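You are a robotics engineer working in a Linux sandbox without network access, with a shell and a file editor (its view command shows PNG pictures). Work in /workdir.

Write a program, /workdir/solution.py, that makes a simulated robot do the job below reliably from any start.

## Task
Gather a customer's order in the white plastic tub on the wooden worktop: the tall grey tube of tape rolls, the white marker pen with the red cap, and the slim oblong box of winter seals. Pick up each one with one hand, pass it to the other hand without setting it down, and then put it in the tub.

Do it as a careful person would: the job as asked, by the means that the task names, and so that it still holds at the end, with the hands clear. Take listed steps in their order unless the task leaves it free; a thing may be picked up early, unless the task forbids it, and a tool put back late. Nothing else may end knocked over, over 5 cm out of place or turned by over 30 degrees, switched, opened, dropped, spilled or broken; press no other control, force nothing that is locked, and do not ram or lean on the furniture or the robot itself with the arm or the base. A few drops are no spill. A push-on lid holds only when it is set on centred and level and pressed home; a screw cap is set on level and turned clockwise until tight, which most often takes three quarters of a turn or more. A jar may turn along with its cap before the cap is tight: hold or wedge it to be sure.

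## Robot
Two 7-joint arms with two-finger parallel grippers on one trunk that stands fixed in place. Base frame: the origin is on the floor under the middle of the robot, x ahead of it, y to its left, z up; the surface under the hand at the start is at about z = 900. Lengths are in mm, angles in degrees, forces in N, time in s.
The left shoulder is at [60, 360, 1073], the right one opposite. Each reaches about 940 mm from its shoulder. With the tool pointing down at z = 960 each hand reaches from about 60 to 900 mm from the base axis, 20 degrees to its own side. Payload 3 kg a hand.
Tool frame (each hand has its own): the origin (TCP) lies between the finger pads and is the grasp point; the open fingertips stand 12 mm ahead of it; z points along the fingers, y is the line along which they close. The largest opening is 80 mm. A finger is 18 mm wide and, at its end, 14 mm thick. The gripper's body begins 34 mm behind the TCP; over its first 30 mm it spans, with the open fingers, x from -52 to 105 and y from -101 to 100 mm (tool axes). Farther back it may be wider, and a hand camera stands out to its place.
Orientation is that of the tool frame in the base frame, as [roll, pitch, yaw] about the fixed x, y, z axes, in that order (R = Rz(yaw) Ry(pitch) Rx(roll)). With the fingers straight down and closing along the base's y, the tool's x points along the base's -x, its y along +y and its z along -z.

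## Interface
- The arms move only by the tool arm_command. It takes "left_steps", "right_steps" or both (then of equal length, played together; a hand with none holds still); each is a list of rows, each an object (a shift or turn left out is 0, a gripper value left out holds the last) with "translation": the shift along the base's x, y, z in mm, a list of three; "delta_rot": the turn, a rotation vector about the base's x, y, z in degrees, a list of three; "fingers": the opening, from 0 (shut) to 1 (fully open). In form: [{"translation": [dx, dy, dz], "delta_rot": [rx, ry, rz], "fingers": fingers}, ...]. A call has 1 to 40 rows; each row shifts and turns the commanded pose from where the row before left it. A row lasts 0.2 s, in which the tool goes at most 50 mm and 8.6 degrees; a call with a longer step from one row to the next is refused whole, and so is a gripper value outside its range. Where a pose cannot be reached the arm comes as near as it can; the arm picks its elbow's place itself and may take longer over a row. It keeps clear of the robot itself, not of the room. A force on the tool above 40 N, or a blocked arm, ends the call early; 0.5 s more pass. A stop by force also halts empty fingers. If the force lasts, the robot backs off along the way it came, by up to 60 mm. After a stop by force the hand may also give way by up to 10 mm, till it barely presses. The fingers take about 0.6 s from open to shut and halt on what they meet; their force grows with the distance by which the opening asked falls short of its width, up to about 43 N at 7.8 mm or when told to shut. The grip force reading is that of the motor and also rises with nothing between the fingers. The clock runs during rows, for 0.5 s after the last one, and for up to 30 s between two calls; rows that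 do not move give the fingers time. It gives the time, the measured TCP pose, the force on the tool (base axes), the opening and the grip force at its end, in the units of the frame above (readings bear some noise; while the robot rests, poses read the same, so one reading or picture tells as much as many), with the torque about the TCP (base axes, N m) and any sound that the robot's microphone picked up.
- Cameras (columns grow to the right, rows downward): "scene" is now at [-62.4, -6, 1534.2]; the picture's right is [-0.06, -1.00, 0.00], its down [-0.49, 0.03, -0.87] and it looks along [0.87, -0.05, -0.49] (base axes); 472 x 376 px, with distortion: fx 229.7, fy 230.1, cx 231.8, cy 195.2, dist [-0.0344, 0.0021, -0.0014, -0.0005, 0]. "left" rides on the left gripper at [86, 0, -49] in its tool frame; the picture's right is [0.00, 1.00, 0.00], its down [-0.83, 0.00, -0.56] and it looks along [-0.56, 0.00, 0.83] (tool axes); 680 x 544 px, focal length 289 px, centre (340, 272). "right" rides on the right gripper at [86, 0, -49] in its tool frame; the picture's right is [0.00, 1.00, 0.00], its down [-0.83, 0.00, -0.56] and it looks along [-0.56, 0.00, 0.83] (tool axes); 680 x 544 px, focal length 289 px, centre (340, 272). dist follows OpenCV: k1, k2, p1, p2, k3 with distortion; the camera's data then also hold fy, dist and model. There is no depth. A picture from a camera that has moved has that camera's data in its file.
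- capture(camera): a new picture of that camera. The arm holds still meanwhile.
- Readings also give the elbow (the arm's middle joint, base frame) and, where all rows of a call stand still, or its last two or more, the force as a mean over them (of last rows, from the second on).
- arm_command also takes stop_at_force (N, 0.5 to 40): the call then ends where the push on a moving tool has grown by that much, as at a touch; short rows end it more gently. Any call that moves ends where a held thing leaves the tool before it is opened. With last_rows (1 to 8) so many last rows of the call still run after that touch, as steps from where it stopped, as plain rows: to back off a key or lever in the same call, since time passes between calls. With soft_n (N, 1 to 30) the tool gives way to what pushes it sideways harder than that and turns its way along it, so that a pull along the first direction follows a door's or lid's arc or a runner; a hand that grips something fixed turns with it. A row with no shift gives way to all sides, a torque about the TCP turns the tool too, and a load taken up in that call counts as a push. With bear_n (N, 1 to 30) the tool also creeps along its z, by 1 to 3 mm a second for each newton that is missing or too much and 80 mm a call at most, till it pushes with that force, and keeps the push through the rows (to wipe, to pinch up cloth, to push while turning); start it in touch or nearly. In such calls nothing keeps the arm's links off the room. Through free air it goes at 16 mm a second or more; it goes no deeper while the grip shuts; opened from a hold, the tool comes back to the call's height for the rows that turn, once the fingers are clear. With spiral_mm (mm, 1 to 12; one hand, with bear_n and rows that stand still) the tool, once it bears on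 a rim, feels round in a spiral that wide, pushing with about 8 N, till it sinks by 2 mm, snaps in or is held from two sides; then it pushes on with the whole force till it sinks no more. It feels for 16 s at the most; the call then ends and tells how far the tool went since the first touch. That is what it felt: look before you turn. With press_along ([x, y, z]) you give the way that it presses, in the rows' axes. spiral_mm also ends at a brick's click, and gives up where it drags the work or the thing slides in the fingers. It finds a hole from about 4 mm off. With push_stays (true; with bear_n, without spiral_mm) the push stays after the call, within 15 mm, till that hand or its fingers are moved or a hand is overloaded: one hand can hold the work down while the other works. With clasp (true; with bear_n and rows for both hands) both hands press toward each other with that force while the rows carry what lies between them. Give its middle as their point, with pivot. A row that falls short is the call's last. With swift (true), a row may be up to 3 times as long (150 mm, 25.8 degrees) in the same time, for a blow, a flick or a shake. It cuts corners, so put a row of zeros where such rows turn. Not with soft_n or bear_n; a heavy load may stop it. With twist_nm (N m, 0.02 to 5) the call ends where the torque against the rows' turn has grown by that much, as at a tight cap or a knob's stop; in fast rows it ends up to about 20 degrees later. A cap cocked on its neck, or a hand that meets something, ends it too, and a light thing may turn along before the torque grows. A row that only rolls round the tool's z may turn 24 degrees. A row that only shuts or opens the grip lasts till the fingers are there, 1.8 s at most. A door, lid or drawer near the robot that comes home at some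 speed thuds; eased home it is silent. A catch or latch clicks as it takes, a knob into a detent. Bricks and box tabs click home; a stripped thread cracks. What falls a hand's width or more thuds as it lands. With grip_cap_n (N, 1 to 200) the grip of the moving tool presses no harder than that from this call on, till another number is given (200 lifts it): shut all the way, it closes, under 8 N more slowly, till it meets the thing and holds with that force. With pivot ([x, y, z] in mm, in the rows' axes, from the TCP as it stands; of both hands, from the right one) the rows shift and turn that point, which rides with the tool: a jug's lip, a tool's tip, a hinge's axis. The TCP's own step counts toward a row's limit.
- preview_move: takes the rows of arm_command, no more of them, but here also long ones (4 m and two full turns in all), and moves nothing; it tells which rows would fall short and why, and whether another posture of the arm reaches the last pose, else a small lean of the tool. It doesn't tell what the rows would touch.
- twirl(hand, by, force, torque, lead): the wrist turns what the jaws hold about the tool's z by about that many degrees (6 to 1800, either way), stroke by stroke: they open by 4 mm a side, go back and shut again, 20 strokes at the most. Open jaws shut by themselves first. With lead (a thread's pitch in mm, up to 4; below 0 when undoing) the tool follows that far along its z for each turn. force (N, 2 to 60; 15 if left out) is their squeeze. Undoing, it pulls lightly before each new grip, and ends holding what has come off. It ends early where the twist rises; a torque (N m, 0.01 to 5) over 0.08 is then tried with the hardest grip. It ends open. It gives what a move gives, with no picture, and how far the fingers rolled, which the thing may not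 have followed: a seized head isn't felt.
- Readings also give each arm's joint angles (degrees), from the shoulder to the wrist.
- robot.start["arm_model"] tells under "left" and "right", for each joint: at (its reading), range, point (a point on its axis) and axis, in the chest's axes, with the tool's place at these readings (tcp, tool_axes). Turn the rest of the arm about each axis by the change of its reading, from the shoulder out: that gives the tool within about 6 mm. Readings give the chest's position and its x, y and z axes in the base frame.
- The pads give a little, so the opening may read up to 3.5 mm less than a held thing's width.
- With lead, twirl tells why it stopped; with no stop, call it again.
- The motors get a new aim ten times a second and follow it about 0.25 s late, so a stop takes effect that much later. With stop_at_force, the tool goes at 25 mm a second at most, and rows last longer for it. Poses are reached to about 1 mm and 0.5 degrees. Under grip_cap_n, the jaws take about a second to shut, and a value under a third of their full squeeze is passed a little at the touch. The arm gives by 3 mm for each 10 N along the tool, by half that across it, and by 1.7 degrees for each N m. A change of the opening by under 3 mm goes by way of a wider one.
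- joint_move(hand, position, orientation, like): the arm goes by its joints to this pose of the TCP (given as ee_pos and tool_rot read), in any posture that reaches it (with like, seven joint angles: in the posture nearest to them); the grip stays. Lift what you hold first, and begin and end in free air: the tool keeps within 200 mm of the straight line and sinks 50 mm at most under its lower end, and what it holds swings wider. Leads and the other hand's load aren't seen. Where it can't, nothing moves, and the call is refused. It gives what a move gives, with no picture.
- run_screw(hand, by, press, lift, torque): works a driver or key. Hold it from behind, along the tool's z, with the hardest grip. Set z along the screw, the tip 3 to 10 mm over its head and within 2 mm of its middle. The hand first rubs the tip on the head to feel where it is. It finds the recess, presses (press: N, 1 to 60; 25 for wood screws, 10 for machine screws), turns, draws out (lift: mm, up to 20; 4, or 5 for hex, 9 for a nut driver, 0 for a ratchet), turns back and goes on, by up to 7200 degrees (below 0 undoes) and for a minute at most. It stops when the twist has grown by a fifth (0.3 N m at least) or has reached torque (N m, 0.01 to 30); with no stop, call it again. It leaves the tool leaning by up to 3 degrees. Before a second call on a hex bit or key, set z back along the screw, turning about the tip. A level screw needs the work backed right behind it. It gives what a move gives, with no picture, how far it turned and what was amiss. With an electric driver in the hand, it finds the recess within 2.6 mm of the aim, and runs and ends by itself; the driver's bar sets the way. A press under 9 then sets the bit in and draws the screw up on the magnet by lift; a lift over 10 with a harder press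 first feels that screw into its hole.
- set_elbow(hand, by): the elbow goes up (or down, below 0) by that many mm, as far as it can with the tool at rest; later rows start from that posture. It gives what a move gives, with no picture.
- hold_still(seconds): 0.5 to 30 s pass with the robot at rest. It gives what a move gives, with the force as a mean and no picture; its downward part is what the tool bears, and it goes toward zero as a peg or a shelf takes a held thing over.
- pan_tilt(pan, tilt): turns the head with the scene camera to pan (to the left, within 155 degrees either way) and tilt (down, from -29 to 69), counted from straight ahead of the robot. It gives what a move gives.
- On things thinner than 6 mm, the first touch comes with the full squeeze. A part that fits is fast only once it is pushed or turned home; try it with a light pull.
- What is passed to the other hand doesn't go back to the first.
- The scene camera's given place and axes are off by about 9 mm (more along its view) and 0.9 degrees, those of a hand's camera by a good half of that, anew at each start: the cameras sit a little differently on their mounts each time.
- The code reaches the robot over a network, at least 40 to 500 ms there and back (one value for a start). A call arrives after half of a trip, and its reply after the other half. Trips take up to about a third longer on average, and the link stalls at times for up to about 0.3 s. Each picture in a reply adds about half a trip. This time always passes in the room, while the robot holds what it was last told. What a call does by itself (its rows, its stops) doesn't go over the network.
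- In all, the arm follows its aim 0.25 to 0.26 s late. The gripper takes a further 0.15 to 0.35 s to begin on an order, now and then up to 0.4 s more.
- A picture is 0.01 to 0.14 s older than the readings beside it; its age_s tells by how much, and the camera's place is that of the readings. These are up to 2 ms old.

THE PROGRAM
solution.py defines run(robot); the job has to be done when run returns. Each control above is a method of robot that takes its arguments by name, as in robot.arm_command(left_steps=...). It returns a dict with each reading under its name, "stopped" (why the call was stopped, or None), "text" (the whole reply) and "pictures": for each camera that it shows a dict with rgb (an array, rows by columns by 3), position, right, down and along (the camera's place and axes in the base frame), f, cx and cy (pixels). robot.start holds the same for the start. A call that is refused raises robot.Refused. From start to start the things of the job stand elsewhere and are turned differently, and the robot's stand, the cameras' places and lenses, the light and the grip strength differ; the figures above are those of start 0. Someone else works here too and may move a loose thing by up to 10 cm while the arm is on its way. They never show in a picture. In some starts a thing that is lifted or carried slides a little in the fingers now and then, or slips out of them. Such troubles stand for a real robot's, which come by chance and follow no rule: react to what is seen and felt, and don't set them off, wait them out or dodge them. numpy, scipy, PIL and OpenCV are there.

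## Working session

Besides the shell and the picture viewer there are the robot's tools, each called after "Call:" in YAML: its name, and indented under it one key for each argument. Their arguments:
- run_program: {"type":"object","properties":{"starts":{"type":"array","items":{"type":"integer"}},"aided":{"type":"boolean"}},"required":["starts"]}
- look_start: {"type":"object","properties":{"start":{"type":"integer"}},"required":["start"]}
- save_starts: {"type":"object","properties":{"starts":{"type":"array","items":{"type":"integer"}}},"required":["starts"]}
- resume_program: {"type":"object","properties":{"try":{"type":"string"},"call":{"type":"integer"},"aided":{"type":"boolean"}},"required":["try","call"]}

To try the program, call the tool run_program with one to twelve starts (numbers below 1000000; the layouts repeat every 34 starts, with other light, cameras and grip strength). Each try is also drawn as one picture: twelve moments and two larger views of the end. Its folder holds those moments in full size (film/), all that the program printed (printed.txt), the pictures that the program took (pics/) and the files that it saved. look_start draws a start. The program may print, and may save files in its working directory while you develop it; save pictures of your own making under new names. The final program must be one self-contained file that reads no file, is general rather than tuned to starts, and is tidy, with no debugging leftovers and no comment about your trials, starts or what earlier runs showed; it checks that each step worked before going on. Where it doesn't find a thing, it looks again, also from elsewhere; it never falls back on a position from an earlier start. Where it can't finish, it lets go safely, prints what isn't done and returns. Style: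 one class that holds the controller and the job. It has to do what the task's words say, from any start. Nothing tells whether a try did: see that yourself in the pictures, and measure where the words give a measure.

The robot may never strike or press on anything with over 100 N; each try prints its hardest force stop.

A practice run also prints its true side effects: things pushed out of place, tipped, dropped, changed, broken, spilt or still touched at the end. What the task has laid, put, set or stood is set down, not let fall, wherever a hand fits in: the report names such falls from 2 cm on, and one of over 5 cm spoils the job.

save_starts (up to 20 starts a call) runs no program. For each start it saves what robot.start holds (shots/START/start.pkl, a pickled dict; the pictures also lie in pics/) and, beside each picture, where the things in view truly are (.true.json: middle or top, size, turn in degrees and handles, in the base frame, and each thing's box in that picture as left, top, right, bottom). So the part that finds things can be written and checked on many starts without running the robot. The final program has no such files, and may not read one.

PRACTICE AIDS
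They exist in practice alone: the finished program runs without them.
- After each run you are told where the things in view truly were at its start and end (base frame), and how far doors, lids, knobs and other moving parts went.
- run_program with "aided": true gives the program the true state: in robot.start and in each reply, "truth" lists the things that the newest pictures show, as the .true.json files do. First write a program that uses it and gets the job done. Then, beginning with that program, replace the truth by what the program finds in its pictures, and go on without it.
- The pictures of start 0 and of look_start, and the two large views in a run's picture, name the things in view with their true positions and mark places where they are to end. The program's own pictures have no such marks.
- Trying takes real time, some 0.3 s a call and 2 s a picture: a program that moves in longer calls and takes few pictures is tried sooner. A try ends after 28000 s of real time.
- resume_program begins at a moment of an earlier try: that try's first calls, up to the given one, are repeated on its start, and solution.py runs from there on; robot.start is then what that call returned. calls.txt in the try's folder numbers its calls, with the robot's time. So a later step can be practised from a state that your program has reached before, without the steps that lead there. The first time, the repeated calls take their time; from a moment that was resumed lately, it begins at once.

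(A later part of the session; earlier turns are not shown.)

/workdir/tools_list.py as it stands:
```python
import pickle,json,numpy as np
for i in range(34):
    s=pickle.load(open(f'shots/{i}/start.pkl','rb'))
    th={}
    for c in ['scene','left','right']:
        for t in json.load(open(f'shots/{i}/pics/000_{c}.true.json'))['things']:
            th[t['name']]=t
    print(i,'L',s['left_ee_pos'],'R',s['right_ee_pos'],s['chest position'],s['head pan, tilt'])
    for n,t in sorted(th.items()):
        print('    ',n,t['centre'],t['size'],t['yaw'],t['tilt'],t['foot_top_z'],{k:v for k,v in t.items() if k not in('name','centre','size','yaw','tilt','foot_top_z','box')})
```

```bash
cd /workdir && cat src/4_plan.py src/5_move.py
```

```text
    # ------------------------------------------------------------ planning

    def carried(self):
        return self.measured[self.held.hand] @ self.held.pose

    def room(self, points, ignore=None):
        """Distance from points to the wall, the tub and the things at rest."""
        result = self.worktop[1][0] - points[..., 0]
        low = points[..., 2] < RIM + 160
        near, nearest = points[low], result[low]
        for name, pose in self.places.items():
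            if name == "tub":
                nearest = np.minimum(nearest, tub_distance(pose, near))
            elif name != ignore:
                nearest = np.minimum(nearest, distance(SHAPES[name], transform(inverse(pose), near)))
        result[low] = nearest
        return result

    def arm_room(self, hand, tools, gap, ignore=None):
        """Least clearance of a hand and its arm, and the arm's posture. Fingers may be low."""
        arm = posture(hand, tools)
        points = transform(tools, hand_points(gap))
        body = points[..., hand_points(gap)[:, 2] < -33.0, 2].min(axis=-1) - TOP
        links = np.minimum(self.room(arm.balls, ignore), arm.balls[..., 2] - TOP) - arm.radii
        least = np.minimum(self.room(points, ignore).min(axis=-1), links.min(axis=-1))
        return np.minimum(least, body), arm

    def apart(self, hand, tools, gap, others, other_gap):
        """Least distance between the hands, and that between the links of the arms."""
        between = inverse(others) @ tools
        hands = hand_distance(hand_parts(other_gap), transform(between, hand_points(gap))).min(axis=-1)
        arm, other = posture(hand, tools), posture(OTHER[hand], others)
        spans = np.linalg.norm(arm.balls[..., None, :] - other.balls[..., None, :, :], axis=-1)
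        links = (spans - arm.radii[:, None] - other.radii).min(axis=(-1, -2))
        for balls, pose in ((arm.balls, others), (other.balls, tools)):
            to_hand = hand_distance(hand_parts(FULL_GAP), transform(inverse(pose), balls)) - arm.radii
            links = np.minimum(links, to_hand.min(axis=-1))
        return hands, links

    def bad_landing(self, points, avoid_tub=True):
        """Cost of the places where a thing would land if it slipped out at these points."""
        cost = ramp(points[..., 0] - self.worktop[0][0], 190, 60) + (points[..., 2] - TOP) / 120
        if avoid_tub:
            from_tub = np.linalg.norm(points[..., :2] - self.places["tub"][:2, 3], axis=-1)
            cost = cost + 2 * np.minimum(ramp(from_tub, 230, 150), 2)
        return cost

    def plan_grasp(self, name, hand, spare):
        """Chooses how a hand takes a thing off the worktop, near one end of it.

        Where the arm cannot reach otherwise, the hand comes askew and the jaws turn the thing.
        """
        thing, solid = self.places[name], SHAPES[name]
        points = surface(solid, 9.0)
        top = transform(thing, points)[:, 2].max()
        upright = abs(thing[2, 2]) > 0.7
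        across = thing[:3, 1] if upright else unit(np.cross(thing[:3, 2], UP))
        width = np.ptp(transform(thing, points) @ across)
        gap = min(width + spare, FULL_GAP)
        on_edge = name == "box" and width < 30
        base = shift(*thing[:3, 3]) @ turn("z", np.degrees(np.arctan2(across[0], -across[1])))
        any_side = upright and name == "tube"
        reach = 0.0 if upright else 30.0 if name == "tube" else solid.half[2] - 26
        tips = hand_points(gap)[hand_points(gap)[:, 2] > 0]

        def grasps(p):
            heading, along, depth, pitch, roll, skew = p.T
            heading = heading if any_side else 180 * np.round(heading / 180)
            square = base @ turn("z", heading) @ turn("x", 180) @ shift(along * reach)
            tools = square @ turn("z", skew) @ turn("y", pitch) @ turn("x", roll)
            lowest = (transform(tools, tips)[..., 2] - tools[:, 2, 3:]).min(axis=1)
            square[:, 2, 3] = tools[:, 2, 3] = np.maximum(top - depth, TOP + 2 - lowest)
            return tools, inverse(square @ turn("y", pitch)) @ thing

        def ease(p):
            _, along, depth, pitch, roll, skew = p.T
            tools, _ = grasps(p)
            arm = posture(hand, tools)
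            askew = np.hypot(roll, skew)
            overlap = top - tools[:, 2, 3] - 12 * tools[:, 2, 2]
            lean = 0.0 if upright else -12 * np.sign(along)
            cost = (arm.strain + arm.roll_strain + 0.3 * ramp(np.abs(arm.roll), 0, 150)
                    + ramp(np.abs(pitch - lean), 0, 30) + 10 * ramp(np.abs(pitch), 55, 60)
                    + 2 * ramp(askew, 0, 30 if on_edge else 12) + 10 * ramp(askew, 42, 46)
                    + 2 * ramp(overlap, min(top - TOP - 3, 32), min(top - TOP - 6.5, 20))
                    + ramp(depth, 22, 24))
            if not upright:
                cost += 2 * ramp(np.abs(along), 0.95, 0.5) + 2 * ramp(np.abs(along), 1.0, 1.3)
            return cost

        def cost(p):
            tools, _ = grasps(p)
            way = tools[:, None] @ shift(z=np.array([0.0, -25.0, -HOVER]))
            room, arm = self.arm_room(hand, way, gap, ignore=name)
            local = transform(inverse(way[:, :2]) @ thing, points)
            parts = hand_parts(gap)
            jaws = hand_distance(parts[:4], local).min(axis=(1, 2))
            palm = hand_distance(parts[4:], local[:, 0]).min(axis=1)
            return (ease(p) + arm.strain[:, 2] + arm.roll_strain[:, 2] + tight(room.min(axis=1), 22, 6)
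                    + tight(jaws, min((gap - width) / 2 - 2, 10), 3) + tight(palm, 8, 3))

        guesses = self.rng.uniform((-180, -1.2, 10, -55, -42, -30), (180, 1.2, 22, 55, 42, 30), (9000, 6))
        guesses[::2, 4:] *= self.rng.uniform(0, 0.4, (4500, 1))
        best, least = minimise(cost, promising(ease, guesses, 700), self.rng, rounds=6, count=120)
        tools, holds = grasps(best[None])
        return SimpleNamespace(tool=tools[0], hold=holds[0], gap=gap, width=width, cost=least)

    def put_cost(self, name, hand, tools, holds, easing):
        """Cost of setting a thing down in the tub at these tool poses, and the ways down to them.

        On the way down the thing leans towards the hand by up to `easing` more, to spare the reach.
        """
        solid = SHAPES[name]
        things = tools @ holds
        foot = things @ shift(z=solid.half[2])
        axis = unit(np.cross(foot[:, :3, 3] - SHOULDER[hand], UP))
        way = []
        for share in (1.0, 0.7, 0.35, 0.0):
            feet = turned(foot, spin(axis * (easing * share)[:, None]))
            lowest = transform(feet @ shift(z=-solid.half[2]), corners_of(solid))[..., 2].min(axis=1)
            feet = moved(feet, (FLOOR + share * (RIM + 22 - FLOOR) - lowest)[:, None] * UP)
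            way.append(feet @ inverse(foot) @ tools)
        way = np.stack(way, axis=1)
        width = 2 * solid.half[1]
        closed, arm = self.arm_room(hand, way[:, 1:], width, ignore=name)
        away = moved(tools, 25 * unit(UP - tools[:, :3, 2]))
        opened, _ = self.arm_room(hand, np.stack([tools, away], axis=1), width + RELEASE, ignore=name)
        points = transform(way[:, 1:] @ holds[:, None], surface(solid, 18.0))
        load = self.room(points, ignore=name).min(axis=(1, 2))
        feet = transform(things, corners_of(solid))
        inside = -beyond_wall(self.places["tub"], feet.mean(axis=1))
        hover = posture(hand, way[:, 0])
        return (tight(np.minimum(closed.min(axis=1), opened.min(axis=1)), 16, 5) + tight(load, 11, 4)
                + tight(inside, 15, 10) + hover.strain + hover.roll_strain + arm.strain[:, 0] / 2), way

    def plan_put(self, name, hand, hold=None):
        """Chooses where a thing is set down in the tub and, unless given, how the hand holds it.

        The tube is stood upright and far off, the others are leant as low as the hand allows.
        """
        solid, tub = SHAPES[name], self.places["tub"]
        outward = unit((tub[:3, 3] - SHOULDER[hand]) * (1, 1, 0))
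        bearing = np.degrees(np.arctan2(outward[1], outward[0]))
        corners, sparse = corners_of(solid), surface(solid, 45.0)

        def puts(p):
            x, y, heading, pitch, lean, angle, depth, _ = p.T
            offset = -16 * np.sin(np.radians(angle)) * (name == "box")
            holds = turn("y", angle) @ shift(-offset, 0, solid.half[2] - depth)
            if hold is not None:
                holds = np.broadcast_to(hold, holds.shape)
            things = (shift(tub[0, 3] + x, tub[1, 3] + y) @ turn("z", bearing + heading) @ turn("y", 180 - pitch)
                      @ turn("x", lean) @ shift(z=-solid.half[2]))
            things[:, 2, 3] += FLOOR - transform(things, corners)[..., 2].min(axis=1)
            return things, things @ inverse(holds), holds

        def ease(p):
            _, _, _, pitch, lean, angle, depth, easing = p.T
            things, tools, _ = puts(p)
            arm = posture(hand, tools)
            cost = arm.strain + arm.roll_strain + 0.3 * ramp(np.abs(arm.roll), 0, 150)
            cost += ramp(np.abs(easing), 0, 25)
            if name == "tube":
                tilt = np.hypot(pitch, lean)
                cost += 2 * ramp(tilt, 0, 8) + 10 * ramp(tilt, 11, 13) - (things - tub)[:, :3, 3] @ outward / 25
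                cost += 2.5
            else:
                head = (things @ shift(z=-solid.half[2]))[:, :3, 3]
                cost += (things[:, 2, 3] - FLOOR - 40) / 15 + ramp(np.abs(lean), 0, 15)
                cost += ramp(beyond_wall(tub, head), -25, -70) + 10 * ramp(np.abs(pitch), 50, 55)
            if hold is None:
                cost += ramp(angle, 0, 45) + ramp(angle, 0, -25) + 10 * ramp(np.abs(angle), 58, 62)
                cost += ramp(depth, 20, 12) + ramp(depth, 20, 22)
            return cost

        def rough(p):
            things, tools, _ = puts(p)
            load = self.room(transform(things, sparse), ignore=name).min(axis=1)
            outside = beyond_wall(tub, transform(things, corners[len(corners) // 2:])).max(axis=1)
            body = self.room(transform(tools, hand_points(20.0)[::5]), ignore=name).min(axis=1)
            return ease(p) + tight(np.minimum(load, -outside), 11, 0) + tight(body, 16, 2)

        def cost(p):
            things, tools, holds = puts(p)
            palm = hand_distance(hand_parts(FULL_GAP)[4:], transform(holds, corners)).min(axis=1)
            extra = tight(palm, 9, 4) if hold is None else 0.0
            return ease(p) + extra + self.put_cost(name, hand, tools, holds, p[:, 7])[0]

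        tilt = (11, 11) if name == "tube" else (48, 15)
        guesses = self.rng.uniform((-80, -80, -180, -tilt[0], -tilt[1], -50, 11, 0),
                                   (80, 80, 180, tilt[0], tilt[1], 58, 21, 25), (24000, 8))
        guesses[::2, 2] *= 0.3
        guesses[::3, 4] *= 0.2
        guesses = promising(rough, guesses[posture(hand, puts(guesses)[1]).strain < 12], 500)
        if len(guesses) < 20:
            return SimpleNamespace(cost=np.inf)
        best, least = minimise(cost, guesses, self.rng, rounds=9, count=100)
        things, tools, holds = puts(best[None])
        _, way = self.put_cost(name, hand, tools, holds, best[None, 7])
        return SimpleNamespace(thing=things[0], hold=holds[0], way=way[0], easing=best[7], cost=least)

    def plan_pass(self, hold, gap):
        """Chooses where the hands meet, and how the taker comes at the free end to get `hold`."""
        name, giver = self.held.name, self.held.hand
        taker, solid = OTHER[giver], SHAPES[name]
        if self.held.pose[:3, 3] @ self.held.pose[:3, 2] > 0:
            self.held.pose = self.held.pose @ turn("y", 180)  # the free end is the one at -z
        release = min(self.gap[giver] + RELEASE, FULL_GAP)
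        rolls = np.arange(0.0, 361.0, 180.0 if name == "box" else 10.0)
        grips = turn("z", rolls) @ inverse(hold)
        between = self.held.pose @ grips
        way = np.stack([between, between @ shift(z=-25.0), shift(z=25.0) @ between], axis=1)
        crowding = tight(hand_distance(hand_parts(release), transform(way, hand_points(gap))).min(axis=(1, 2)), 30, 8)
        points = surface(solid, 26.0)
        towards = -90.0 if taker == "left" else 90.0

        def meetings(p):
            x, y, z, heading, pitch, roll, relative = p.T
            things = shift(x, y, z) @ turn("z", towards + heading) @ turn("y", 90 + pitch) @ turn("z", roll)
            k = np.round(relative % 360 / rolls[1]).astype(int)
            return things, things @ inverse(self.held.pose), things @ grips[k], k

        def ease(p):
            things, givers, takers, k = meetings(p)
            cost = crowding[k] + 1.5 * self.bad_landing(things[:, :3, 3])
            for hand, tools, weight in ((giver, givers, 2.0), (taker, takers, 0.8)):
                arm = posture(hand, tools)
                sight = unit(things[:, :3, 3] - transform(tools, CAMERA_AT[None])[:, 0])
                cost += arm.strain + arm.roll_strain + 0.3 * ramp(np.abs(arm.roll), 0, 150)
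                cost += weight * np.minimum(ramp(sight[:, 2], -0.75, -0.3), 2)
                ground = things[:, 0, 3] + sight[:, 0] * (things[:, 2, 3] - TOP) / np.maximum(-sight[:, 2], 0.3)
                cost += weight * np.minimum(ramp(ground - self.worktop[0][0], 120, 20), 2)
            return cost + np.linalg.norm(rotvec_between(self.tool[giver], givers), axis=1) / 200

        def cost(p):
            things, givers, takers, _ = meetings(p)
            load = transform(things, points)
            least = np.minimum(self.room(load), load[..., 2] - TOP).min(axis=1)
            total = ease(p)
            for hand, tools, opening in ((giver, givers, release), (taker, takers, gap)):
                room, arm = self.arm_room(hand, tools[:, None] @ shift(z=np.array([0.0, -HOVER])), opening)
                least = np.minimum(least, room.min(axis=1))
                total += (arm.strain + arm.roll_strain)[:, 1] / 2
            links = self.apart(taker, takers, gap, givers, release)[1]
            below = np.c_[things[:, :2, 3], np.full(len(p), TOP + 10)]
            return total + tight(least, 45, 15) + tight(links, 50, 15) + ramp(self.room(below), 100, 40).clip(0, 2)

        near = self.worktop[0][0]
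        guesses = self.rng.uniform((near + 60, -330, TOP + 80, -70, -55, -180, 0),
                                   (near + 300, 330, TOP + 300, 70, 55, 180, 360), (20000, 7))
        best, least = minimise(cost, promising(ease, guesses, 300), self.rng, rounds=8, count=100)
        _, givers, takers, k = meetings(best[None])
        return SimpleNamespace(giver=givers[0], taker=takers[0], grip=grips[k[0]], cost=least)

    def plan_path(self, hand, goal, gap):
        """A clear way to a pose: away from the start, across while turning, and in to the goal."""
        start, other = self.tool[hand], OTHER[hand]
        first = posture(hand, start).roll
        first += 360 * np.round((self.roll[hand] - first) / 360)
        last = posture(hand, goal).roll
        tilt = swing(start[:3, 2], goal[:3, 2])
        load = np.empty((0, 3))
        if self.held and self.held.hand == hand:
            load = transform(self.held.pose, surface(SHAPES[self.held.name], 18.0))

        def paths(p, ends, middle):
            vias = []
            for pose, (rise, draw, back) in ((start, np.abs(p.T[:3])), (goal, np.abs(p.T[3:]))):
                inward = unit((SHOULDER[hand] - pose[:3, 3]) * (1, 1, 0))
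                vias.append(pose[:3, 3] + np.outer(rise, UP) + np.outer(draw, inward) - np.outer(back, pose[:3, 2]))
            few, many = np.arange(1, ends + 1) / ends, np.arange(1, middle + 1) / middle
            legs = ((start[:3, 3], vias[0], np.r_[0, few]), (vias[0], vias[1], many), (vias[1], goal[:3, 3], few))
            points = np.concatenate([np.reshape(a, (-1, 1, 3)) + (b - a)[:, None] * t[:, None] for a, b, t in legs], 1)
            share = np.r_[np.zeros(ends + 1), many, np.ones(ends)]
            tools = moved(spin(np.outer(share, tilt)) @ moved(start, -start[:3, 3]), points)
            roll = np.unwrap(posture(hand, tools).roll, period=360)
            roll += first - roll[:, :1]
            extra = first + share * (last - first) - roll
            extra -= extra[:, :1]
            return tools @ turn("z", extra * (-1 if hand == "left" else 1))

        def rooms(tools):
            room, arm = self.arm_room(hand, tools, gap)
            points = transform(tools, np.vstack([hand_points(gap)[:40], load]))
            room = np.minimum(room, np.minimum(self.room(points), points[..., 2] - TOP).min(axis=-1))
            room = np.minimum(room, np.minimum(*self.apart(hand, tools, gap, self.measured[other], self.gap[other])))
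            if len(load):
                local = transform(inverse(self.measured[other]) @ tools, load)
                room = np.minimum(room, hand_distance(hand_parts(self.gap[other]), local).min(axis=-1))
            elif self.held:
                local = transform(inverse(self.carried()) @ tools, hand_points(gap))
                room = np.minimum(room, distance(SHAPES[self.held.name], local).min(axis=-1))
            return room, arm.strain

        def cost(p):
            tools = paths(p, 2, 12)
            room, strain = rooms(tools)
            wanted = np.minimum(room[:, [0, -1]].min(axis=1), 30.0)
            total = np.linalg.norm(np.diff(tools[..., :3, 3], axis=1), axis=-1).sum(axis=1) / 250
            total += 3 * ramp(room, 45, 15).clip(0, 3).mean(axis=1) + 3 * ramp(room.min(axis=1) - wanted, -2, -10)
            total += np.maximum(strain.max(axis=1) - strain[:, [0, -1]].max(axis=1), 0)
            if len(load):
                total += self.bad_landing((tools @ self.held.pose)[..., :3, 3], not self.held.passed).mean(axis=1)
            return total

        guesses = self.rng.uniform(0, 1, (50, 6)) ** 3 * (220, 160, 120, 220, 160, 120)
        guesses[0] = 0
        best, _ = minimise(cost, guesses, self.rng, rounds=2, count=25)
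        tools = paths(best[None], 3, 24)
        room, _ = rooms(tools)
        if room.min() < min(room[0, 0] - 3, room[0, -1] - 3, 8):
            raise RuntimeError(f"no clear way for the {hand} hand")
        return list(tools[0, 1:])

    # ------------------------------------------------------------ moving

    def rows(self, hand, poses, step, angle=7.5):
        """Rows of arm_command along poses, and the pose at which each ends."""
        rows, ends, now = [], [], self.tool[hand]
        for pose, following in zip(poses, list(poses[1:]) + [None]):
            if following is not None and np.linalg.norm((following - now)[:3, 3]) < step and \
                    np.linalg.norm(rotvec_between(now, following)) < angle:
                continue
            offset, rotvec = (pose - now)[:3, 3], rotvec_between(now, pose)
            count = int(max(np.linalg.norm(offset) / step, np.linalg.norm(rotvec) / angle)) + 1
            for k in range(1, count + 1):
                rows.append({"translation": list(offset / count), "delta_rot": list(rotvec / count)})
                ends.append(moved(turned(now, spin(rotvec * k / count)), offset * k / count))
            now = pose
        return rows, ends

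    def command(self, hand, rows, end, **options):
        """Runs rows; tells whether they ran to their end. Raises if the carried thing is gone."""
        reply = self.robot.arm_command(**{f"{hand}_steps": rows}, **options)
        self.read(reply)
        there = self.measured[hand]
        arrived = np.linalg.norm((there - end)[:3, 3]) < 3.5 and np.linalg.norm(rotvec_between(there, end)) < 1.5
        self.tool[hand] = end if arrived and not reply["stopped"] else there
        if self.held and self.gap[self.held.hand] < 8:
            name, self.held = self.held.name, None
            raise RuntimeError(f"the {name} slipped out")
        return not reply["stopped"]

    def follow(self, hand, poses, step=40.0, gap=None, **options):
        """Moves along poses; tells whether nothing stopped the hand."""
        rows, ends = self.rows(hand, poses, step)
        if gap is not None:
            rows[0]["fingers"] = gap / FULL_GAP
        for k in range(0, len(rows), 40):
            if not self.command(hand, rows[k:k + 40], ends[k:k + 40][-1], **options):
                return False
        return True

    def set_gap(self, hand, gap):
        self.command(hand, [{"fingers": min(gap / FULL_GAP, 1.0)}], self.tool[hand])

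    def reachable(self, hand, poses):
        rows, _ = self.rows(hand, poses, 150.0, 16.0)
        return "fall short" not in self.robot.preview_move(**{f"{hand}_steps": rows[:40]})["text"]

    def travel(self, hand, goal, gap=None):
        """Goes to a pose through free air, opening the jaws to `gap` on the way."""
        def at_goal():
            return (np.linalg.norm((self.measured[hand] - goal)[:3, 3]) < 6
                    and np.linalg.norm(rotvec_between(self.measured[hand], goal)) < 3)

        carrying = self.held and self.held.hand == hand
        for attempt in range(3):
            if at_goal() and (gap is None or abs(gap - self.gap[hand]) < 3):
                return
            path = self.plan_path(hand, goal, max(gap or 0.0, self.gap[hand]))
            if self.reachable(hand, path):
                if not self.follow(hand, path, 32.0 if carrying else 48.0, gap):
                    raise RuntimeError(f"the {hand} hand was stopped on its way")
        if not at_goal():
            raise RuntimeError(f"the {hand} hand cannot get where it should")

    def side_pose(self, hand, x, y, z, heading=0.0, pitch=0.0):
        """A pose with the fingers down, given for the left hand and mirrored for the right."""
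        side = 1 if hand == "left" else -1
        return shift(x, side * y, z) @ turn("z", side * heading) @ turn("y", 180 + pitch)

    def park(self, hand):
        self.travel(hand, self.side_pose(hand, 500, 500, TOP + 340), FULL_GAP)

    def watch_tub(self, hand):
        """Puts the free hand where it sees into the tub and is out of the other's way."""
        x, y, _ = self.places["tub"][:3, 3]
        y *= 1 if hand == "left" else -1
        aside = np.array([min(x - 60, 660), y + 290])
        heading = np.degrees(np.arctan2(y - aside[1], x - aside[0]))
        self.travel(hand, self.side_pose(hand, *aside, TOP + 350, heading), FULL_GAP)
```

```bash
cd /workdir && cat dev/build.py dev/fake.py dev/t_start.py; cat solution.py | head -150; python3 tools_list.py
```

```text
import glob,sys
src=''.join(open(f).read() for f in sorted(glob.glob('/workdir/src/*.py')))
open('/workdir/dev/prog.py','w').write(src)
if len(sys.argv)>1:
    if sys.argv[1]=='dev': src+=open('/workdir/dev/hooks.py').read()
    open('/workdir/solution.py','w').write(src)
"""kinematic stand-in: tests the planners on all layouts"""
import sys,pickle,json,time,types
sys.path.insert(0,'/workdir/dev')
from prog import *
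from t_start import NM
def truth(i):
    th={}
    for c in ['scene','left','right']:
        for t in json.load(open(f'/workdir/shots/{i}/pics/000_{c}.true.json'))['things']:
            n=NM[t['name']]; th[n]=resting(RESTS[n][0],*t['centre'][:2],t['yaw'])
    return th
def tilt(T): return np.degrees(np.arccos(-T[2,2]))
class K(OrderPacker):
    def jump(s,h,T,gap=None):
        s.measured[h]=s.tool[h]=T; s.roll[h]=posture(h,T).roll
        if gap is not None: s.gap[h]=gap
    def travel(s,h,goal,gap=None):
        p=s.plan_path(h,goal,max(gap or 0,s.gap[h]))
        assert np.abs(p[-1]-goal).max()<1e-3,(p[-1],goal)
        s.worst=max(s.worst,posture(h,np.array(p)).strain.max()); s.jump(h,goal,gap)
if __name__=='__main__':
  for i in map(int,sys.argv[1:]) if len(sys.argv)>1 else range(34):
    P=K(types.SimpleNamespace(start=pickle.load(open(f'/workdir/shots/{i}/start.pkl','rb'))))
    f=550 if i in(4,8,13,31,33) else 500
    P.worktop=(np.array([f,-650]),np.array([f+595,850])); P.places=truth(i); P.worst=0
    P.park('left');P.park('right')
    for n in ORDER:
        t0=time.time(); g,t='right','left'; line=f'{i} {n:4}'; P.worst=0
        try:
            put=P.plan_put(n,t); t1=time.time()
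            d=put.hold[:3,2]; line+=f' put {put.cost:4.1f} b{np.degrees(np.arctan2(d[0],d[2])):3.0f} tt{tilt(put.way[-1]):3.0f} th{tilt(put.thing):3.0f} e{put.easing:3.0f}'
            G=P.plan_grasp(n,g,40); t2=time.time()
            line+=f' | gr {G.cost:4.1f} t{tilt(G.tool):3.0f} sk{np.linalg.norm(rotvec_between(G.tool@G.hold,P.places[n])):3.0f}'
            P.park(t); P.travel(g,G.tool@shift(z=-HOVER),G.gap); P.jump(g,moved(G.tool,35*unit(2*UP-G.tool[:3,2])),G.width)
            del P.places[n]; P.held=SimpleNamespace(name=n,hand=g,pose=G.hold,passed=False); t3=time.time()
            gap=80 if n=='tube' else 50
            H=P.plan_pass(put.hold,gap); t4=time.time()
            line+=f' | pass {H.cost:4.1f} {(H.giver@P.held.pose)[:3,3].astype(int)} t{tilt(H.giver):3.0f},{tilt(H.taker):3.0f}'
            P.travel(g,H.giver); P.travel(t,H.taker@shift(z=-HOVER),gap); P.jump(t,H.taker,2*SHAPES[n].half[1])
            P.held=SimpleNamespace(name=n,hand=t,pose=put.hold,passed=True); P.jump(g,H.giver@shift(z=-HOVER),G.width+24)
            P.watch_tub(g); P.travel(t,put.way[0]); P.held=None; P.places[n]=put.thing
            if n=='pen':
                e=unit(put.thing[:3,2]*(1,1,0)); P.places[n]=resting(RESTS[n][0],*(put.thing[:2,3]+e[:2]*10),np.degrees(np.arctan2(e[1],e[0])))
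            if n=='tube': P.places[n]=resting(RESTS[n][0],*(put.thing@shift(z=89))[:2,3],0)
            P.jump(t,moved(put.way[-1],70*unit(UP-put.way[-1][:3,2])),50); P.park(t)
            line+=f' w{P.worst:.0f} {t1-t0:.1f} {t2-t1:.1f} {t4-t3:.1f} {time.time()-t0:.0f}s'
        except Exception as e:
            line+=' FAIL '+repr(e)[:150]; print(line); 
            if not isinstance(e,RuntimeError): raise
            break
        print(line,flush=True)
import sys,pickle,json,time,types
sys.path.insert(0,'/workdir/dev')
from prog import *
np.set_printoptions(suppress=True,precision=1,linewidth=170)
NM={'tape tube':'tube','white tub':'tub','marker pen':'pen','half-size winter seal box':'box'}
def err(name,pose,t):
    d=pose[:3,3]-t['centre']
    if name=='tub': d[2]=0; a=np.degrees(np.arctan2(pose[1,0],pose[0,0])); e=(a-t['yaw']+45)%90-45
    elif name=='tube': e=0
    else: a=np.degrees(np.arctan2(pose[1,2],pose[0,2])); e=(a-t['yaw']+90)%180-90
    return d,e
if __name__=='__main__':
  E=[]
  for i in map(int,sys.argv[1:]) if len(sys.argv)>1 else range(34):
    s=pickle.load(open(f'shots/{i}/start.pkl','rb'))
    th={}
    for c in ['scene','left','right']:
        for t in json.load(open(f'shots/{i}/pics/000_{c}.true.json'))['things']: th[NM[t['name']]]=t
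    P=OrderPacker(types.SimpleNamespace(start=s)); t0=time.time()
    ok=[P.calibrate(h,s['pictures'][h]) for h in OTHER]
    views=[P.view_of(h,s['pictures'][h]) for h in OTHER]
    P.measure_worktop(views)
    line=f'{i} {"" if all(ok) else ok} {np.ravel(P.worktop).astype(int)}'
    for n in('tub','tube','pen','box'):
        f=P.search(n,views); P.places[n]=f.pose
        d,e=err(n,f.pose,th[n]); E.append([*d,e])
        line+=f' | {n} {np.linalg.norm(d):.1f} {e:.0f} q{f.quality:.2f} s{f.seen:.2f}'
    print(line,f'{time.time()-t0:.1f}s',flush=True)
  E=np.array(E).reshape(-1,4,4); print(np.median(E,axis=0), np.median(np.abs(E),axis=0))
import numpy as np, time
from scipy.spatial.transform import Rotation as Rot
np.set_printoptions(suppress=True,precision=1,linewidth=150)
def fr(z,x):
    z=np.array(z,float);z/=np.linalg.norm(z);x=np.array(x,float);x-=z*(x@z);x/=np.linalg.norm(x)
    return Rot.from_matrix(np.c_[x,np.cross(z,x),z])
def run(robot):
    st=robot.start
    T={t['name']:t for t in st['truth']}
    cur={h:(np.array(st[h+'_ee_pos']),Rot.from_euler('xyz',st[h+'_tool_rot'],degrees=True)) for h in('left','right')}
    def go(h,p=None,R=None,f=None,v=45,**k):
        p0,R0=cur[h]; p=p0 if p is None else np.array(p,float); R=R0 if R is None else R
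        d=p-p0; rv=(R*R0.inv()).as_rotvec(degrees=True)
        n=int(max(np.linalg.norm(d)/v,np.linalg.norm(rv)/8,0))+1
        r={'translation':(d/n).tolist(),'delta_rot':(rv/n).tolist()}
        if f is not None: r['fingers']=f
        r=robot.arm_command(**{h+'_steps':[r]*n},**k)
        m=np.array(r[h+'_ee_pos']),Rot.from_euler('xyz',r[h+'_tool_rot'],degrees=True)
        cur[h]=m if r['stopped'] else (p,R)
        extra=[l for l in r['text'].split('\n') if not l.startswith(('left_','right_','time'))and 'allow a turn' not in l]
        extra=[l for l in extra if not l.startswith(('chest','head'))]
        if r['stopped'] or extra or f is not None: print(h[0],p,'gap',r[h+'_finger_gap'],r[h+'_grip_force'],r['stopped'],r['time'],extra)
        return r
    def cap(c,name):
        r=robot.capture(camera=c)
        print('  TRUTH',[(t['centre'],t['yaw'],t['tilt'],t['foot_top_z']) for t in r['truth'] if name in t['name']])
    def weigh(h):
        r=robot.hold_still(seconds=1); print('  W',r[h+'_ft_force'],r[h+'_moment'])
    D=[0,0,-1]; tub=np.array(T['white tub']['centre'])
    LH=fr([0,-1,0],[0,0,1]); RD=fr(D,[-1,0,0]); H=np.array([620,0,1150.])
    def place(h,xy,R,z):
        go(h,[H[0],200,1270],LH); go(h,[xy[0],xy[1],1250],R)
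        go(h,[xy[0],xy[1],z+25]); go(h,[xy[0],xy[1],z-15],v=4,stop_at_force=3)
    # tube
    c=np.array(T['tape tube']['centre'])
    go('right',c+[0,0,150],RD); weigh('right'); go('right',c+[0,0,71],v=25); go('right',f=0); go('right',c+[0,0,200]); weigh('right'); cap('right','tube')
    go('right',H+[0,-71,0],fr([0,1,0],[-1,0,0])); go('right',H+[0,-71,0],fr([0,1,0],[0,0,1])); weigh('right'); cap('right','tube')
    go('left',[620,200,1300],fr(D,[0,-1,0])); go('left',H+[0,160,0],LH); cap('left','tube')
    go('left',H+[0,71,0],v=20); go('left',f=0); go('right',f=1); go('right',H+[0,-200,0]); cap('left','tube')
    a=np.radians(70);u=np.array([np.cos(a),np.sin(a),0]);w=np.array([-u[1],u[0],0])
    place('left',tub+50*u,fr(D,-u),1067); cap('left','tube'); go('left',f=1); go('left',cur['left'][0]+[0,0,150]); cap('left','tube')
    for name,key,off,z,L in(('marker pen','pen',30,911,135),('half-size winter seal box','box',30,940,125)):
        t=T[name];a=np.radians(t['yaw']);e=np.array([np.cos(a),np.sin(a),0]); e*=np.sign(e[0])
        c=np.array(t['centre']); g=c-e*off; g[2]=z+3
        go('right',[620,-200,1200],fr(D,[0,1,0]))
        go('right',g+[0,0,120],fr(D,-e)); go('right',g,v=20,stop_at_force=5); go('right',f=0); go('right',g+[0,0,150]); weigh('right'); cap('right',key)
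        go('right',H+[0,-off,0],fr(D,[0,1,0])); go('right',H+[0,-off,0],fr(D,[1,.1,0])) if 0 else None
        go('right',H+[0,-off,0],RD); go('right',H+[0,-off,0],fr(D,[0,-1,0]))
        dz=c[2]-g[2]
        go('left',[620,200,1300],fr(D,[0,-1,0])); go('left',H+[0,160,dz],LH); cap('left',key)
        go('left',H+[0,L/2-12,dz],v=20); go('left',f=0); go('right',f=1); go('right',H+[0,-off,60]);go('right',H+[0,-200,100],RD); cap('left',key)
        if key=='pen': place('left',tub-45*u+30*w,fr([0,0,-1]+0.12*w,-u),907+L-12)
        else: place('left',tub-45*u-30*w,fr([0,0,-1]+0.25*u,-u),907+L-12)
        cap('left',key); go('left',f=1); go('left',cur['left'][0]+[0,0,150]); cap('left',key)
0 L [579.4, 221.5, 1251.1] R [514.0, -339.9, 1247.6] [0.0, -0.1, 1072.9] [-3.4, 29.5]
     half-size winter seal box [832.0, -271.0, 930.0] [125.0, 18.0, 60.0] 74.0 0 [900.0, 960.0] {}
     marker pen [627.0, -145.0, 909.0] [135.0, 20.0, 18.0] -100.0 0 [900.0, 918.0] {}
     tape tube [885.0, -125.0, 989.0] [52.0, 52.0, 178.0] -17.0 0 [900.0, 1078.0] {}
     white tub [659.0, 187.0, 955.0] [200.0, 200.0, 110.0] -40.0 0 [900.0, 1010.0] {}
1 L [548.1, 128.3, 1262.4] R [565.8, -276.2, 1244.8] [0.1, 0.0, 1073.0] [1.2, 37.4]
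     half-size winter seal box [848.0, -225.0, 930.0] [125.0, 18.0, 60.0] 21.0 0 [900.0, 960.0] {}
     marker pen [667.0, -61.0, 909.0] [135.0, 20.0, 18.0] 20.0 0 [900.0, 918.0] {}
     tape tube [633.0, -265.0, 989.0] [52.0, 52.0, 178.0] -105.0 0 [900.0, 1078.0] {}
     white tub [812.0, 179.0, 955.0] [200.0, 200.0, 110.0] 82.0 0 [900.0, 1010.0] {}
2 L [552.2, 215.5, 1308.8] R [456.7, -247.2, 1257.1] [0.1, -0.1, 1073.0] [-2.0, 33.8]
     half-size winter seal box [910.0, -239.0, 930.0] [125.0, 18.0, 60.0] 99.0 0 [900.0, 960.0] {}
     marker pen [608.0, -82.0, 909.0] [135.0, 20.0, 18.0] 42.0 0 [900.0, 918.0] {}
     tape tube [620.0, -217.0, 989.0] [52.0, 52.0, 178.0] 9.0 0 [900.0, 1078.0] {}
     white tub [773.0, 175.0, 955.0] [200.0, 200.0, 110.0] 83.0 0 [900.0, 1010.0] {}
3 L [523.3, 256.4, 1328.9] R [606.6, -295.8, 1243.3] [-0.0, 0.1, 1073.0] [11.3, 35.2]
     half-size winter seal box [885.0, -193.0, 930.0] [125.0, 18.0, 60.0] 150.0 0 [900.0, 960.0] {}
     marker pen [536.0, -32.0, 909.0] [135.0, 20.0, 18.0] 70.0 0 [900.0, 918.0] {}
     tape tube [723.0, -86.0, 989.0] [52.0, 52.0, 178.0] -39.0 0 [900.0, 1078.0] {}
     white tub [787.0, 317.0, 955.0] [200.0, 200.0, 110.0] 38.0 0 [900.0, 1010.0] {}
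4 L [538.2, 227.3, 1290.7] R [542.9, -185.0, 1255.7] [0.0, -0.0, 1073.1] [-0.7, 27.7]
     half-size winter seal box [887.0, -31.0, 930.0] [125.0, 18.0, 60.0] -171.0 0 [900.0, 960.0] {}
     marker pen [599.0, 97.0, 909.0] [135.0, 20.0, 18.0] -73.0 0 [900.0, 918.0] {}
     tape tube [605.0, -163.0, 989.0] [52.0, 52.0, 178.0] 143.0 0 [900.0, 1078.0] {}
     white tub [797.0, 258.0, 955.0] [200.0, 200.0, 110.0] 70.0 0 [900.0, 1010.0] {}
5 L [597.1, 139.2, 1229.9] R [486.6, -341.7, 1288.8] [-0.1, 0.1, 1073.0] [7.3, 28.0]
     half-size winter seal box [754.0, -215.0, 930.0] [125.0, 18.0, 60.0] 110.0 0 [900.0, 960.0] {}
     marker pen [790.0, -88.0, 909.0] [135.0, 20.0, 18.0] -7.0 0 [900.0, 918.0] {}
     tape tube [556.0, -169.0, 989.0] [52.0, 52.0, 178.0] 142.0 0 [900.0, 1078.0] {}
     white tub [740.0, 109.0, 955.0] [200.0, 200.0, 110.0] -55.0 0 [900.0, 1010.0] {}
6 L [454.3, 170.1, 1327.7] R [565.4, -251.2, 1221.5] [-0.1, -0.0, 1073.0] [-0.7, 29.2]
     half-size winter seal box [866.0, -223.0, 930.0] [125.0, 18.0, 60.0] 121.0 0 [900.0, 960.0] {}
     marker pen [603.0, -33.0, 909.0] [135.0, 20.0, 18.0] 166.0 0 [900.0, 918.0] {}
     tape tube [902.0, -109.0, 989.0] [52.0, 52.0, 178.0] -125.0 0 [900.0, 1078.0] {}
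     white tub [899.0, 215.0, 955.0] [200.0, 200.0, 110.0] 13.0 0 [900.0, 1010.0] {}
7 L [593.8, 159.7, 1229.7] R [634.2, -249.9, 1255.3] [-0.1, 0.2, 1072.9] [10.1, 30.3]
     half-size winter seal box [866.0, -152.0, 930.0] [125.0, 18.0, 60.0] -77.0 0 [900.0, 960.0] {}
     marker pen [578.0, -107.0, 909.0] [135.0, 20.0, 18.0] -117.0 0 [900.0, 918.0] {}
     tape tube [640.0, -226.0, 989.0] [52.0, 52.0, 178.0] 33.0 0 [900.0, 1078.0] {}
     white tub [741.0, 371.0, 955.0] [200.0, 200.0, 110.0] 173.0 0 [900.0, 1010.0] {}
8 L [575.7, 136.4, 1290.9] R [526.1, -303.3, 1298.2] [0.2, -0.0, 1073.2] [-8.4, 41.8]
     half-size winter seal box [702.0, -106.0, 930.0] [125.0, 18.0, 60.0] 54.0 0 [900.0, 960.0] {}
     marker pen [667.0, 40.0, 909.0] [135.0, 20.0, 18.0] 72.0 0 [900.0, 918.0] {}
     tape tube [685.0, -364.0, 989.0] [52.0, 52.0, 178.0] 148.0 0 [900.0, 1078.0] {}
     white tub [888.0, 131.0, 955.0] [200.0, 200.0, 110.0] -122.0 0 [900.0, 1010.0] {}
9 L [469.7, 121.5, 1287.1] R [580.2, -302.5, 1266.8] [0.1, 0.1, 1073.1] [-1.2, 31.1]
     half-size winter seal box [955.0, -331.0, 930.0] [125.0, 18.0, 60.0] -166.0 0 [900.0, 960.0] {}
     marker pen [515.0, 141.0, 909.0] [135.0, 20.0, 18.0] 83.0 0 [900.0, 918.0] {}
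     tape tube [741.0, -341.0, 989.0] [52.0, 52.0, 178.0] -73.0 0 [900.0, 1078.0] {}
     white tub [859.0, 271.0, 955.0] [200.0, 200.0, 110.0] -109.0 0 [900.0, 1010.0] {}
10 L [594.4, 128.8, 1246.6] R [495.0, -385.3, 1257.6] [-0.0, -0.1, 1073.0] [1.3, 37.4]
     half-size winter seal box [736.0, -383.0, 930.0] [125.0, 18.0, 60.0] -150.0 0 [900.0, 960.0] {}
     marker pen [549.0, -90.0, 909.0] [135.0, 20.0, 18.0] 112.0 0 [900.0, 918.0] {}
     tape tube [532.0, -288.0, 989.0] [52.0, 52.0, 178.0] 56.0 0 [900.0, 1078.0] {}
     white tub [721.0, 180.0, 955.0] [200.0, 200.0, 110.0] 102.0 0 [900.0, 1010.0] {}
11 L [601.0, 180.2, 1266.0] R [457.1, -261.6, 1260.8] [-0.0, -0.0, 1073.2] [13.7, 41.6]
     half-size winter seal box [909.0, -315.0, 930.0] [125.0, 18.0, 60.0] -80.0 0 [900.0, 960.0] {}
     marker pen [568.0, -231.0, 909.0] [135.0, 20.0, 18.0] 179.0 0 [900.0, 918.0] {}
     tape tube [798.0, -70.0, 989.0] [52.0, 52.0, 178.0] -20.0 0 [900.0, 1078.0] {}
     white tub [837.0, 302.0, 955.0] [200.0, 200.0, 110.0] -40.0 0 [900.0, 1010.0] {}
12 L [463.5, 143.7, 1328.4] R [523.7, -335.2, 1222.4] [-0.0, 0.0, 1073.1] [-0.8, 42.2]
     half-size winter seal box [769.0, -205.0, 930.0] [125.0, 18.0, 60.0] 48.0 0 [900.0, 960.0] {}
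     marker pen [580.0, 47.0, 909.0] [135.0, 20.0, 18.0] -32.0 0 [900.0, 918.0] {}
     tape tube [633.0, -239.0, 989.0] [52.0, 52.0, 178.0] -21.0 0 [900.0, 1078.0] {}
     white tub [832.0, 128.0, 955.0] [200.0, 200.0, 110.0] 154.0 0 [900.0, 1010.0] {}
13 L [501.5, 206.6, 1231.2] R [537.4, -283.6, 1279.8] [0.0, 0.0, 1073.1] [-8.9, 41.6]
     half-size winter seal box [900.0, -210.0, 930.0] [125.0, 18.0, 60.0] -63.0 0 [900.0, 960.0] {}
     marker pen [585.0, -136.0, 909.0] [135.0, 20.0, 18.0] 57.0 0 [900.0, 918.0] {}
     tape tube [834.0, -21.0, 989.0] [52.0, 52.0, 178.0] 61.0 0 [900.0, 1078.0] {}
     white tub [639.0, 176.0, 955.0] [200.0, 200.0, 110.0] 11.0 0 [900.0, 1010.0] {}
14 L [474.1, 103.0, 1285.7] R [405.8, -318.8, 1263.6] [-0.0, 0.1, 1073.2] [-3.9, 33.7]
     half-size winter seal box [821.0, -370.0, 930.0] [125.0, 18.0, 60.0] 45.0 0 [900.0, 960.0] {}
     marker pen [625.0, -62.0, 909.0] [135.0, 20.0, 18.0] 180.0 0 [900.0, 918.0] {}
     tape tube [889.0, -200.0, 989.0] [52.0, 52.0, 178.0] -46.0 0 [900.0, 1078.0] {}
     white tub [752.0, 98.0, 955.0] [200.0, 200.0, 110.0] -160.0 0 [900.0, 1010.0] {}
15 L [572.7, 87.8, 1272.8] R [554.7, -382.1, 1282.9] [-0.0, -0.0, 1073.0] [7.6, 42.4]
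     half-size winter seal box [899.0, -392.0, 930.0] [125.0, 18.0, 60.0] 3.0 0 [900.0, 960.0] {}
     marker pen [602.0, -67.0, 909.0] [135.0, 20.0, 18.0] -92.0 0 [900.0, 918.0] {}
     tape tube [669.0, -267.0, 989.0] [52.0, 52.0, 178.0] 5.0 0 [900.0, 1078.0] {}
     white tub [818.0, 48.0, 955.0] [200.0, 200.0, 110.0] 18.0 0 [900.0, 1010.0] {}
16 L [492.3, 170.2, 1327.8] R [439.0, -206.8, 1314.2] [0.1, 0.1, 1073.2] [1.8, 30.7]
     half-size winter seal box [680.0, -145.0, 930.0] [125.0, 18.0, 60.0] -170.0 0 [900.0, 960.0] {}
     marker pen [692.0, 4.0, 909.0] [135.0, 20.0, 18.0] 168.0 0 [900.0, 918.0] {}
     tape tube [618.0, -293.0, 989.0] [52.0, 52.0, 178.0] 139.0 0 [900.0, 1078.0] {}
     white tub [607.0, 290.0, 955.0] [200.0, 200.0, 110.0] 70.0 0 [900.0, 1010.0] {}
17 L [503.6, 220.6, 1279.2] R [477.7, -247.0, 1252.0] [0.1, -0.2, 1072.8] [10.5, 39.4]
     half-size winter seal box [959.0, -218.0, 930.0] [125.0, 18.0, 60.0] -71.0 0 [900.0, 960.0] {}
     marker pen [745.0, -30.0, 909.0] [135.0, 20.0, 18.0] -114.0 0 [900.0, 918.0] {}
     tape tube [628.0, -193.0, 989.0] [52.0, 52.0, 178.0] 99.0 0 [900.0, 1078.0] {}
     white tub [614.0, 329.0, 955.0] [200.0, 200.0, 110.0] -126.0 0 [900.0, 1010.0] {}
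18 L [591.4, 323.7, 1307.9] R [503.7, -208.7, 1284.0] [-0.0, 0.1, 1072.9] [-2.6, 33.4]
     half-size winter seal box [757.0, 37.0, 930.0] [125.0, 18.0, 60.0] -2.0 0 [900.0, 960.0] {}
     marker pen [588.0, -68.0, 909.0] [135.0, 20.0, 18.0] 180.0 0 [900.0, 918.0] {}
     tape tube [759.0, -149.0, 989.0] [52.0, 52.0, 178.0] -6.0 0 [900.0, 1078.0] {}
     white tub [796.0, 272.0, 955.0] [200.0, 200.0, 110.0] 18.0 0 [900.0, 1010.0] {}
19 L [480.8, 237.2, 1305.5] R [557.2, -287.9, 1270.9] [-0.0, 0.1, 1073.1] [-6.0, 27.6]
     half-size winter seal box [946.0, -321.0, 930.0] [125.0, 18.0, 60.0] 135.0 0 [900.0, 960.0] {}
     marker pen [655.0, 225.0, 909.0] [135.0, 20.0, 18.0] -30.0 0 [900.0, 918.0] {}
     tape tube [891.0, -216.0, 989.0] [52.0, 52.0, 178.0] -127.0 0 [900.0, 1078.0] {}
     white tub [852.0, 258.0, 955.0] [200.0, 200.0, 110.0] 0.0 0 [900.0, 1010.0] {}
20 L [563.5, 100.5, 1268.1] R [493.0, -273.1, 1282.9] [0.0, 0.0, 1073.0] [0.7, 44.4]
     half-size winter seal box [607.0, -46.0, 930.0] [125.0, 18.0, 60.0] 126.0 0 [900.0, 960.0] {}
     marker pen [616.0, -210.0, 909.0] [135.0, 20.0, 18.0] 179.0 0 [900.0, 918.0] {}
     tape tube [614.0, -380.0, 989.0] [52.0, 52.0, 178.0] 30.0 0 [900.0, 1078.0] {}
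     white tub [691.0, 267.0, 955.0] [200.0, 200.0, 110.0] -128.0 0 [900.0, 1010.0] {}
21 L [466.5, 132.8, 1273.9] R [602.2, -327.1, 1286.3] [-0.3, 0.1, 1073.0] [-4.3, 41.4]
     half-size winter seal box [695.0, -146.0, 930.0] [125.0, 18.0, 60.0] -174.0 0 [900.0, 960.0] {}
     marker pen [555.0, -15.0, 909.0] [135.0, 20.0, 18.0] -135.0 0 [900.0, 918.0] {}
     tape tube [736.0, -73.0, 989.0] [52.0, 52.0, 178.0] -176.0 0 [900.0, 1078.0] {}
     white tub [774.0, 124.0, 955.0] [200.0, 200.0, 110.0] -43.0 0 [900.0, 1010.0] {}
22 L [464.8, 139.5, 1266.3] R [634.8, -233.7, 1261.9] [0.2, -0.1, 1072.9] [-0.6, 35.6]
     half-size winter seal box [703.0, -201.0, 930.0] [125.0, 18.0, 60.0] -76.0 0 [900.0, 960.0] {}
     marker pen [618.0, 121.0, 909.0] [135.0, 20.0, 18.0] -131.0 0 [900.0, 918.0] {}
     tape tube [543.0, -197.0, 989.0] [52.0, 52.0, 178.0] -50.0 0 [900.0, 1078.0] {}
     white tub [922.0, 229.0, 955.0] [200.0, 200.0, 110.0] 104.0 0 [900.0, 1010.0] {}
23 L [482.3, 51.0, 1316.6] R [480.0, -275.5, 1267.7] [0.1, -0.2, 1073.1] [-9.0, 35.2]
     half-size winter seal box [804.0, -318.0, 930.0] [125.0, 18.0, 60.0] -38.0 0 [900.0, 960.0] {}
     marker pen [536.0, 141.0, 909.0] [135.0, 20.0, 18.0] 59.0 0 [900.0, 918.0] {}
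     tape tube [588.0, -392.0, 989.0] [52.0, 52.0, 178.0] 136.0 0 [900.0, 1078.0] {}
     white tub [936.0, -58.0, 955.0] [200.0, 200.0, 110.0] 23.0 0 [900.0, 1010.0] {}
24 L [565.8, 192.3, 1326.8] R [548.8, -282.2, 1304.8] [0.1, 0.1, 1073.2] [-14.7, 29.1]
     half-size winter seal box [785.0, -332.0, 930.0] [125.0, 18.0, 60.0] -146.0 0 [900.0, 960.0] {}
     marker pen [524.0, 120.0, 909.0] [135.0, 20.0, 18.0] -71.0 0 [900.0, 918.0] {}
     tape tube [862.0, -178.0, 989.0] [52.0, 52.0, 178.0] 140.0 0 [900.0, 1078.0] {}
     white tub [818.0, 1.0, 955.0] [200.0, 200.0, 110.0] 171.0 0 [900.0, 1010.0] {}
25 L [456.4, 164.4, 1326.4] R [433.7, -217.8, 1323.4] [0.1, -0.0, 1072.9] [-0.1, 32.8]
     half-size winter seal box [662.0, -216.0, 930.0] [125.0, 18.0, 60.0] 78.0 0 [900.0, 960.0] {}
     marker pen [631.0, -6.0, 909.0] [135.0, 20.0, 18.0] 146.0 0 [900.0, 918.0] {}
     tape tube [581.0, -136.0, 989.0] [52.0, 52.0, 178.0] -175.0 0 [900.0, 1078.0] {}
     white tub [798.0, 331.0, 955.0] [200.0, 200.0, 110.0] 84.0 0 [900.0, 1010.0] {}
26 L [570.5, 158.0, 1271.4] R [518.3, -211.3, 1330.2] [-0.0, -0.1, 1073.0] [-0.5, 29.7]
     half-size winter seal box [873.0, -34.0, 930.0] [125.0, 18.0, 60.0] 72.0 0 [900.0, 960.0] {}
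     marker pen [557.0, -98.0, 909.0] [135.0, 20.0, 18.0] 67.0 0 [900.0, 918.0] {}
     tape tube [768.0, -303.0, 989.0] [52.0, 52.0, 178.0] -27.0 0 [900.0, 1078.0] {}
     white tub [749.0, 271.0, 955.0] [200.0, 200.0, 110.0] -26.0 0 [900.0, 1010.0] {}
27 L [479.9, 71.1, 1268.3] R [536.1, -440.0, 1266.5] [-0.1, -0.1, 1073.0] [-3.8, 31.5]
     half-size winter seal box [959.0, -318.0, 930.0] [125.0, 18.0, 60.0] 114.0 0 [900.0, 960.0] {}
     marker pen [566.0, -199.0, 909.0] [135.0, 20.0, 18.0] 48.0 0 [900.0, 918.0] {}
     tape tube [540.0, -332.0, 989.0] [52.0, 52.0, 178.0] 105.0 0 [900.0, 1078.0] {}
     white tub [793.0, 35.0, 955.0] [200.0, 200.0, 110.0] -103.0 0 [900.0, 1010.0] {}
28 L [585.0, 292.4, 1317.3] R [605.4, -251.8, 1278.9] [0.1, 0.1, 1072.9] [14.0, 41.4]
     half-size winter seal box [921.0, -225.0, 930.0] [125.0, 18.0, 60.0] 102.0 0 [900.0, 960.0] {}
     marker pen [599.0, 242.0, 909.0] [135.0, 20.0, 18.0] 79.0 0 [900.0, 918.0] {}
     tape tube [717.0, -5.0, 989.0] [52.0, 52.0, 178.0] -6.0 0 [900.0, 1078.0] {}
     white tub [883.0, 223.0, 955.0] [200.0, 200.0, 110.0] -111.0 0 [900.0, 1010.0] {}
29 L [473.1, 108.0, 1323.3] R [542.3, -283.8, 1282.9] [0.1, -0.3, 1072.8] [-6.0, 28.3]
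     half-size winter seal box [925.0, -333.0, 930.0] [125.0, 18.0, 60.0] -71.0 0 [900.0, 960.0] {}
     marker pen [550.0, -225.0, 909.0] [135.0, 20.0, 18.0] 100.0 0 [900.0, 918.0] {}
     tape tube [774.0, -60.0, 989.0] [52.0, 52.0, 178.0] 126.0 0 [900.0, 1078.0] {}
     white tub [909.0, 172.0, 955.0] [200.0, 200.0, 110.0] -83.0 0 [900.0, 1010.0] {}
30 L [477.9, 83.1, 1323.9] R [495.3, -350.7, 1223.0] [-0.2, -0.1, 1072.9] [-13.0, 43.1]
     half-size winter seal box [822.0, -327.0, 930.0] [125.0, 18.0, 60.0] 176.0 0 [900.0, 960.0] {}
     marker pen [542.0, 32.0, 909.0] [135.0, 20.0, 18.0] 43.0 0 [900.0, 918.0] {}
     tape tube [551.0, -311.0, 989.0] [52.0, 52.0, 178.0] 172.0 0 [900.0, 1078.0] {}
     white tub [838.0, 11.0, 955.0] [200.0, 200.0, 110.0] 178.0 0 [900.0, 1010.0] {}
31 L [624.6, 298.9, 1248.9] R [613.0, -329.8, 1276.4] [-0.1, -0.1, 1072.9] [8.7, 44.3]
     half-size winter seal box [807.0, -213.0, 930.0] [125.0, 18.0, 60.0] 59.0 0 [900.0, 960.0] {}
     marker pen [708.0, -30.0, 909.0] [135.0, 20.0, 18.0] 52.0 0 [900.0, 918.0] {}
     tape tube [660.0, -164.0, 989.0] [52.0, 52.0, 178.0] -99.0 0 [900.0, 1078.0] {}
     white tub [652.0, 268.0, 955.0] [200.0, 200.0, 110.0] -180.0 0 [900.0, 1010.0] {}
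32 L [484.4, 29.8, 1323.6] R [477.3, -328.6, 1291.9] [0.0, -0.0, 1073.1] [-1.7, 32.7]
     half-size winter seal box [734.0, -210.0, 930.0] [125.0, 18.0, 60.0] -77.0 0 [900.0, 960.0] {}
     marker pen [587.0, -279.0, 909.0] [135.0, 20.0, 18.0] -13.0 0 [900.0, 918.0] {}
     tape tube [774.0, -333.0, 989.0] [52.0, 52.0, 178.0] 29.0 0 [900.0, 1078.0] {}
     white tub [865.0, 22.0, 955.0] [200.0, 200.0, 110.0] 153.0 0 [900.0, 1010.0] {}
33 L [510.9, 220.6, 1243.7] R [473.9, -214.9, 1329.5] [-0.0, 0.2, 1073.0] [11.4, 27.8]
     half-size winter seal box [709.0, -158.0, 930.0] [125.0, 18.0, 60.0] -58.0 0 [900.0, 960.0] {}
     marker pen [574.0, 99.0, 909.0] [135.0, 20.0, 18.0] 99.0 0 [900.0, 918.0] {}
     tape tube [849.0, -349.0, 989.0] [52.0, 52.0, 178.0] -42.0 0 [900.0, 1078.0] {}
     white tub [790.0, 221.0, 955.0] [200.0, 200.0, 110.0] 116.0 0 [900.0, 1010.0] {}
```

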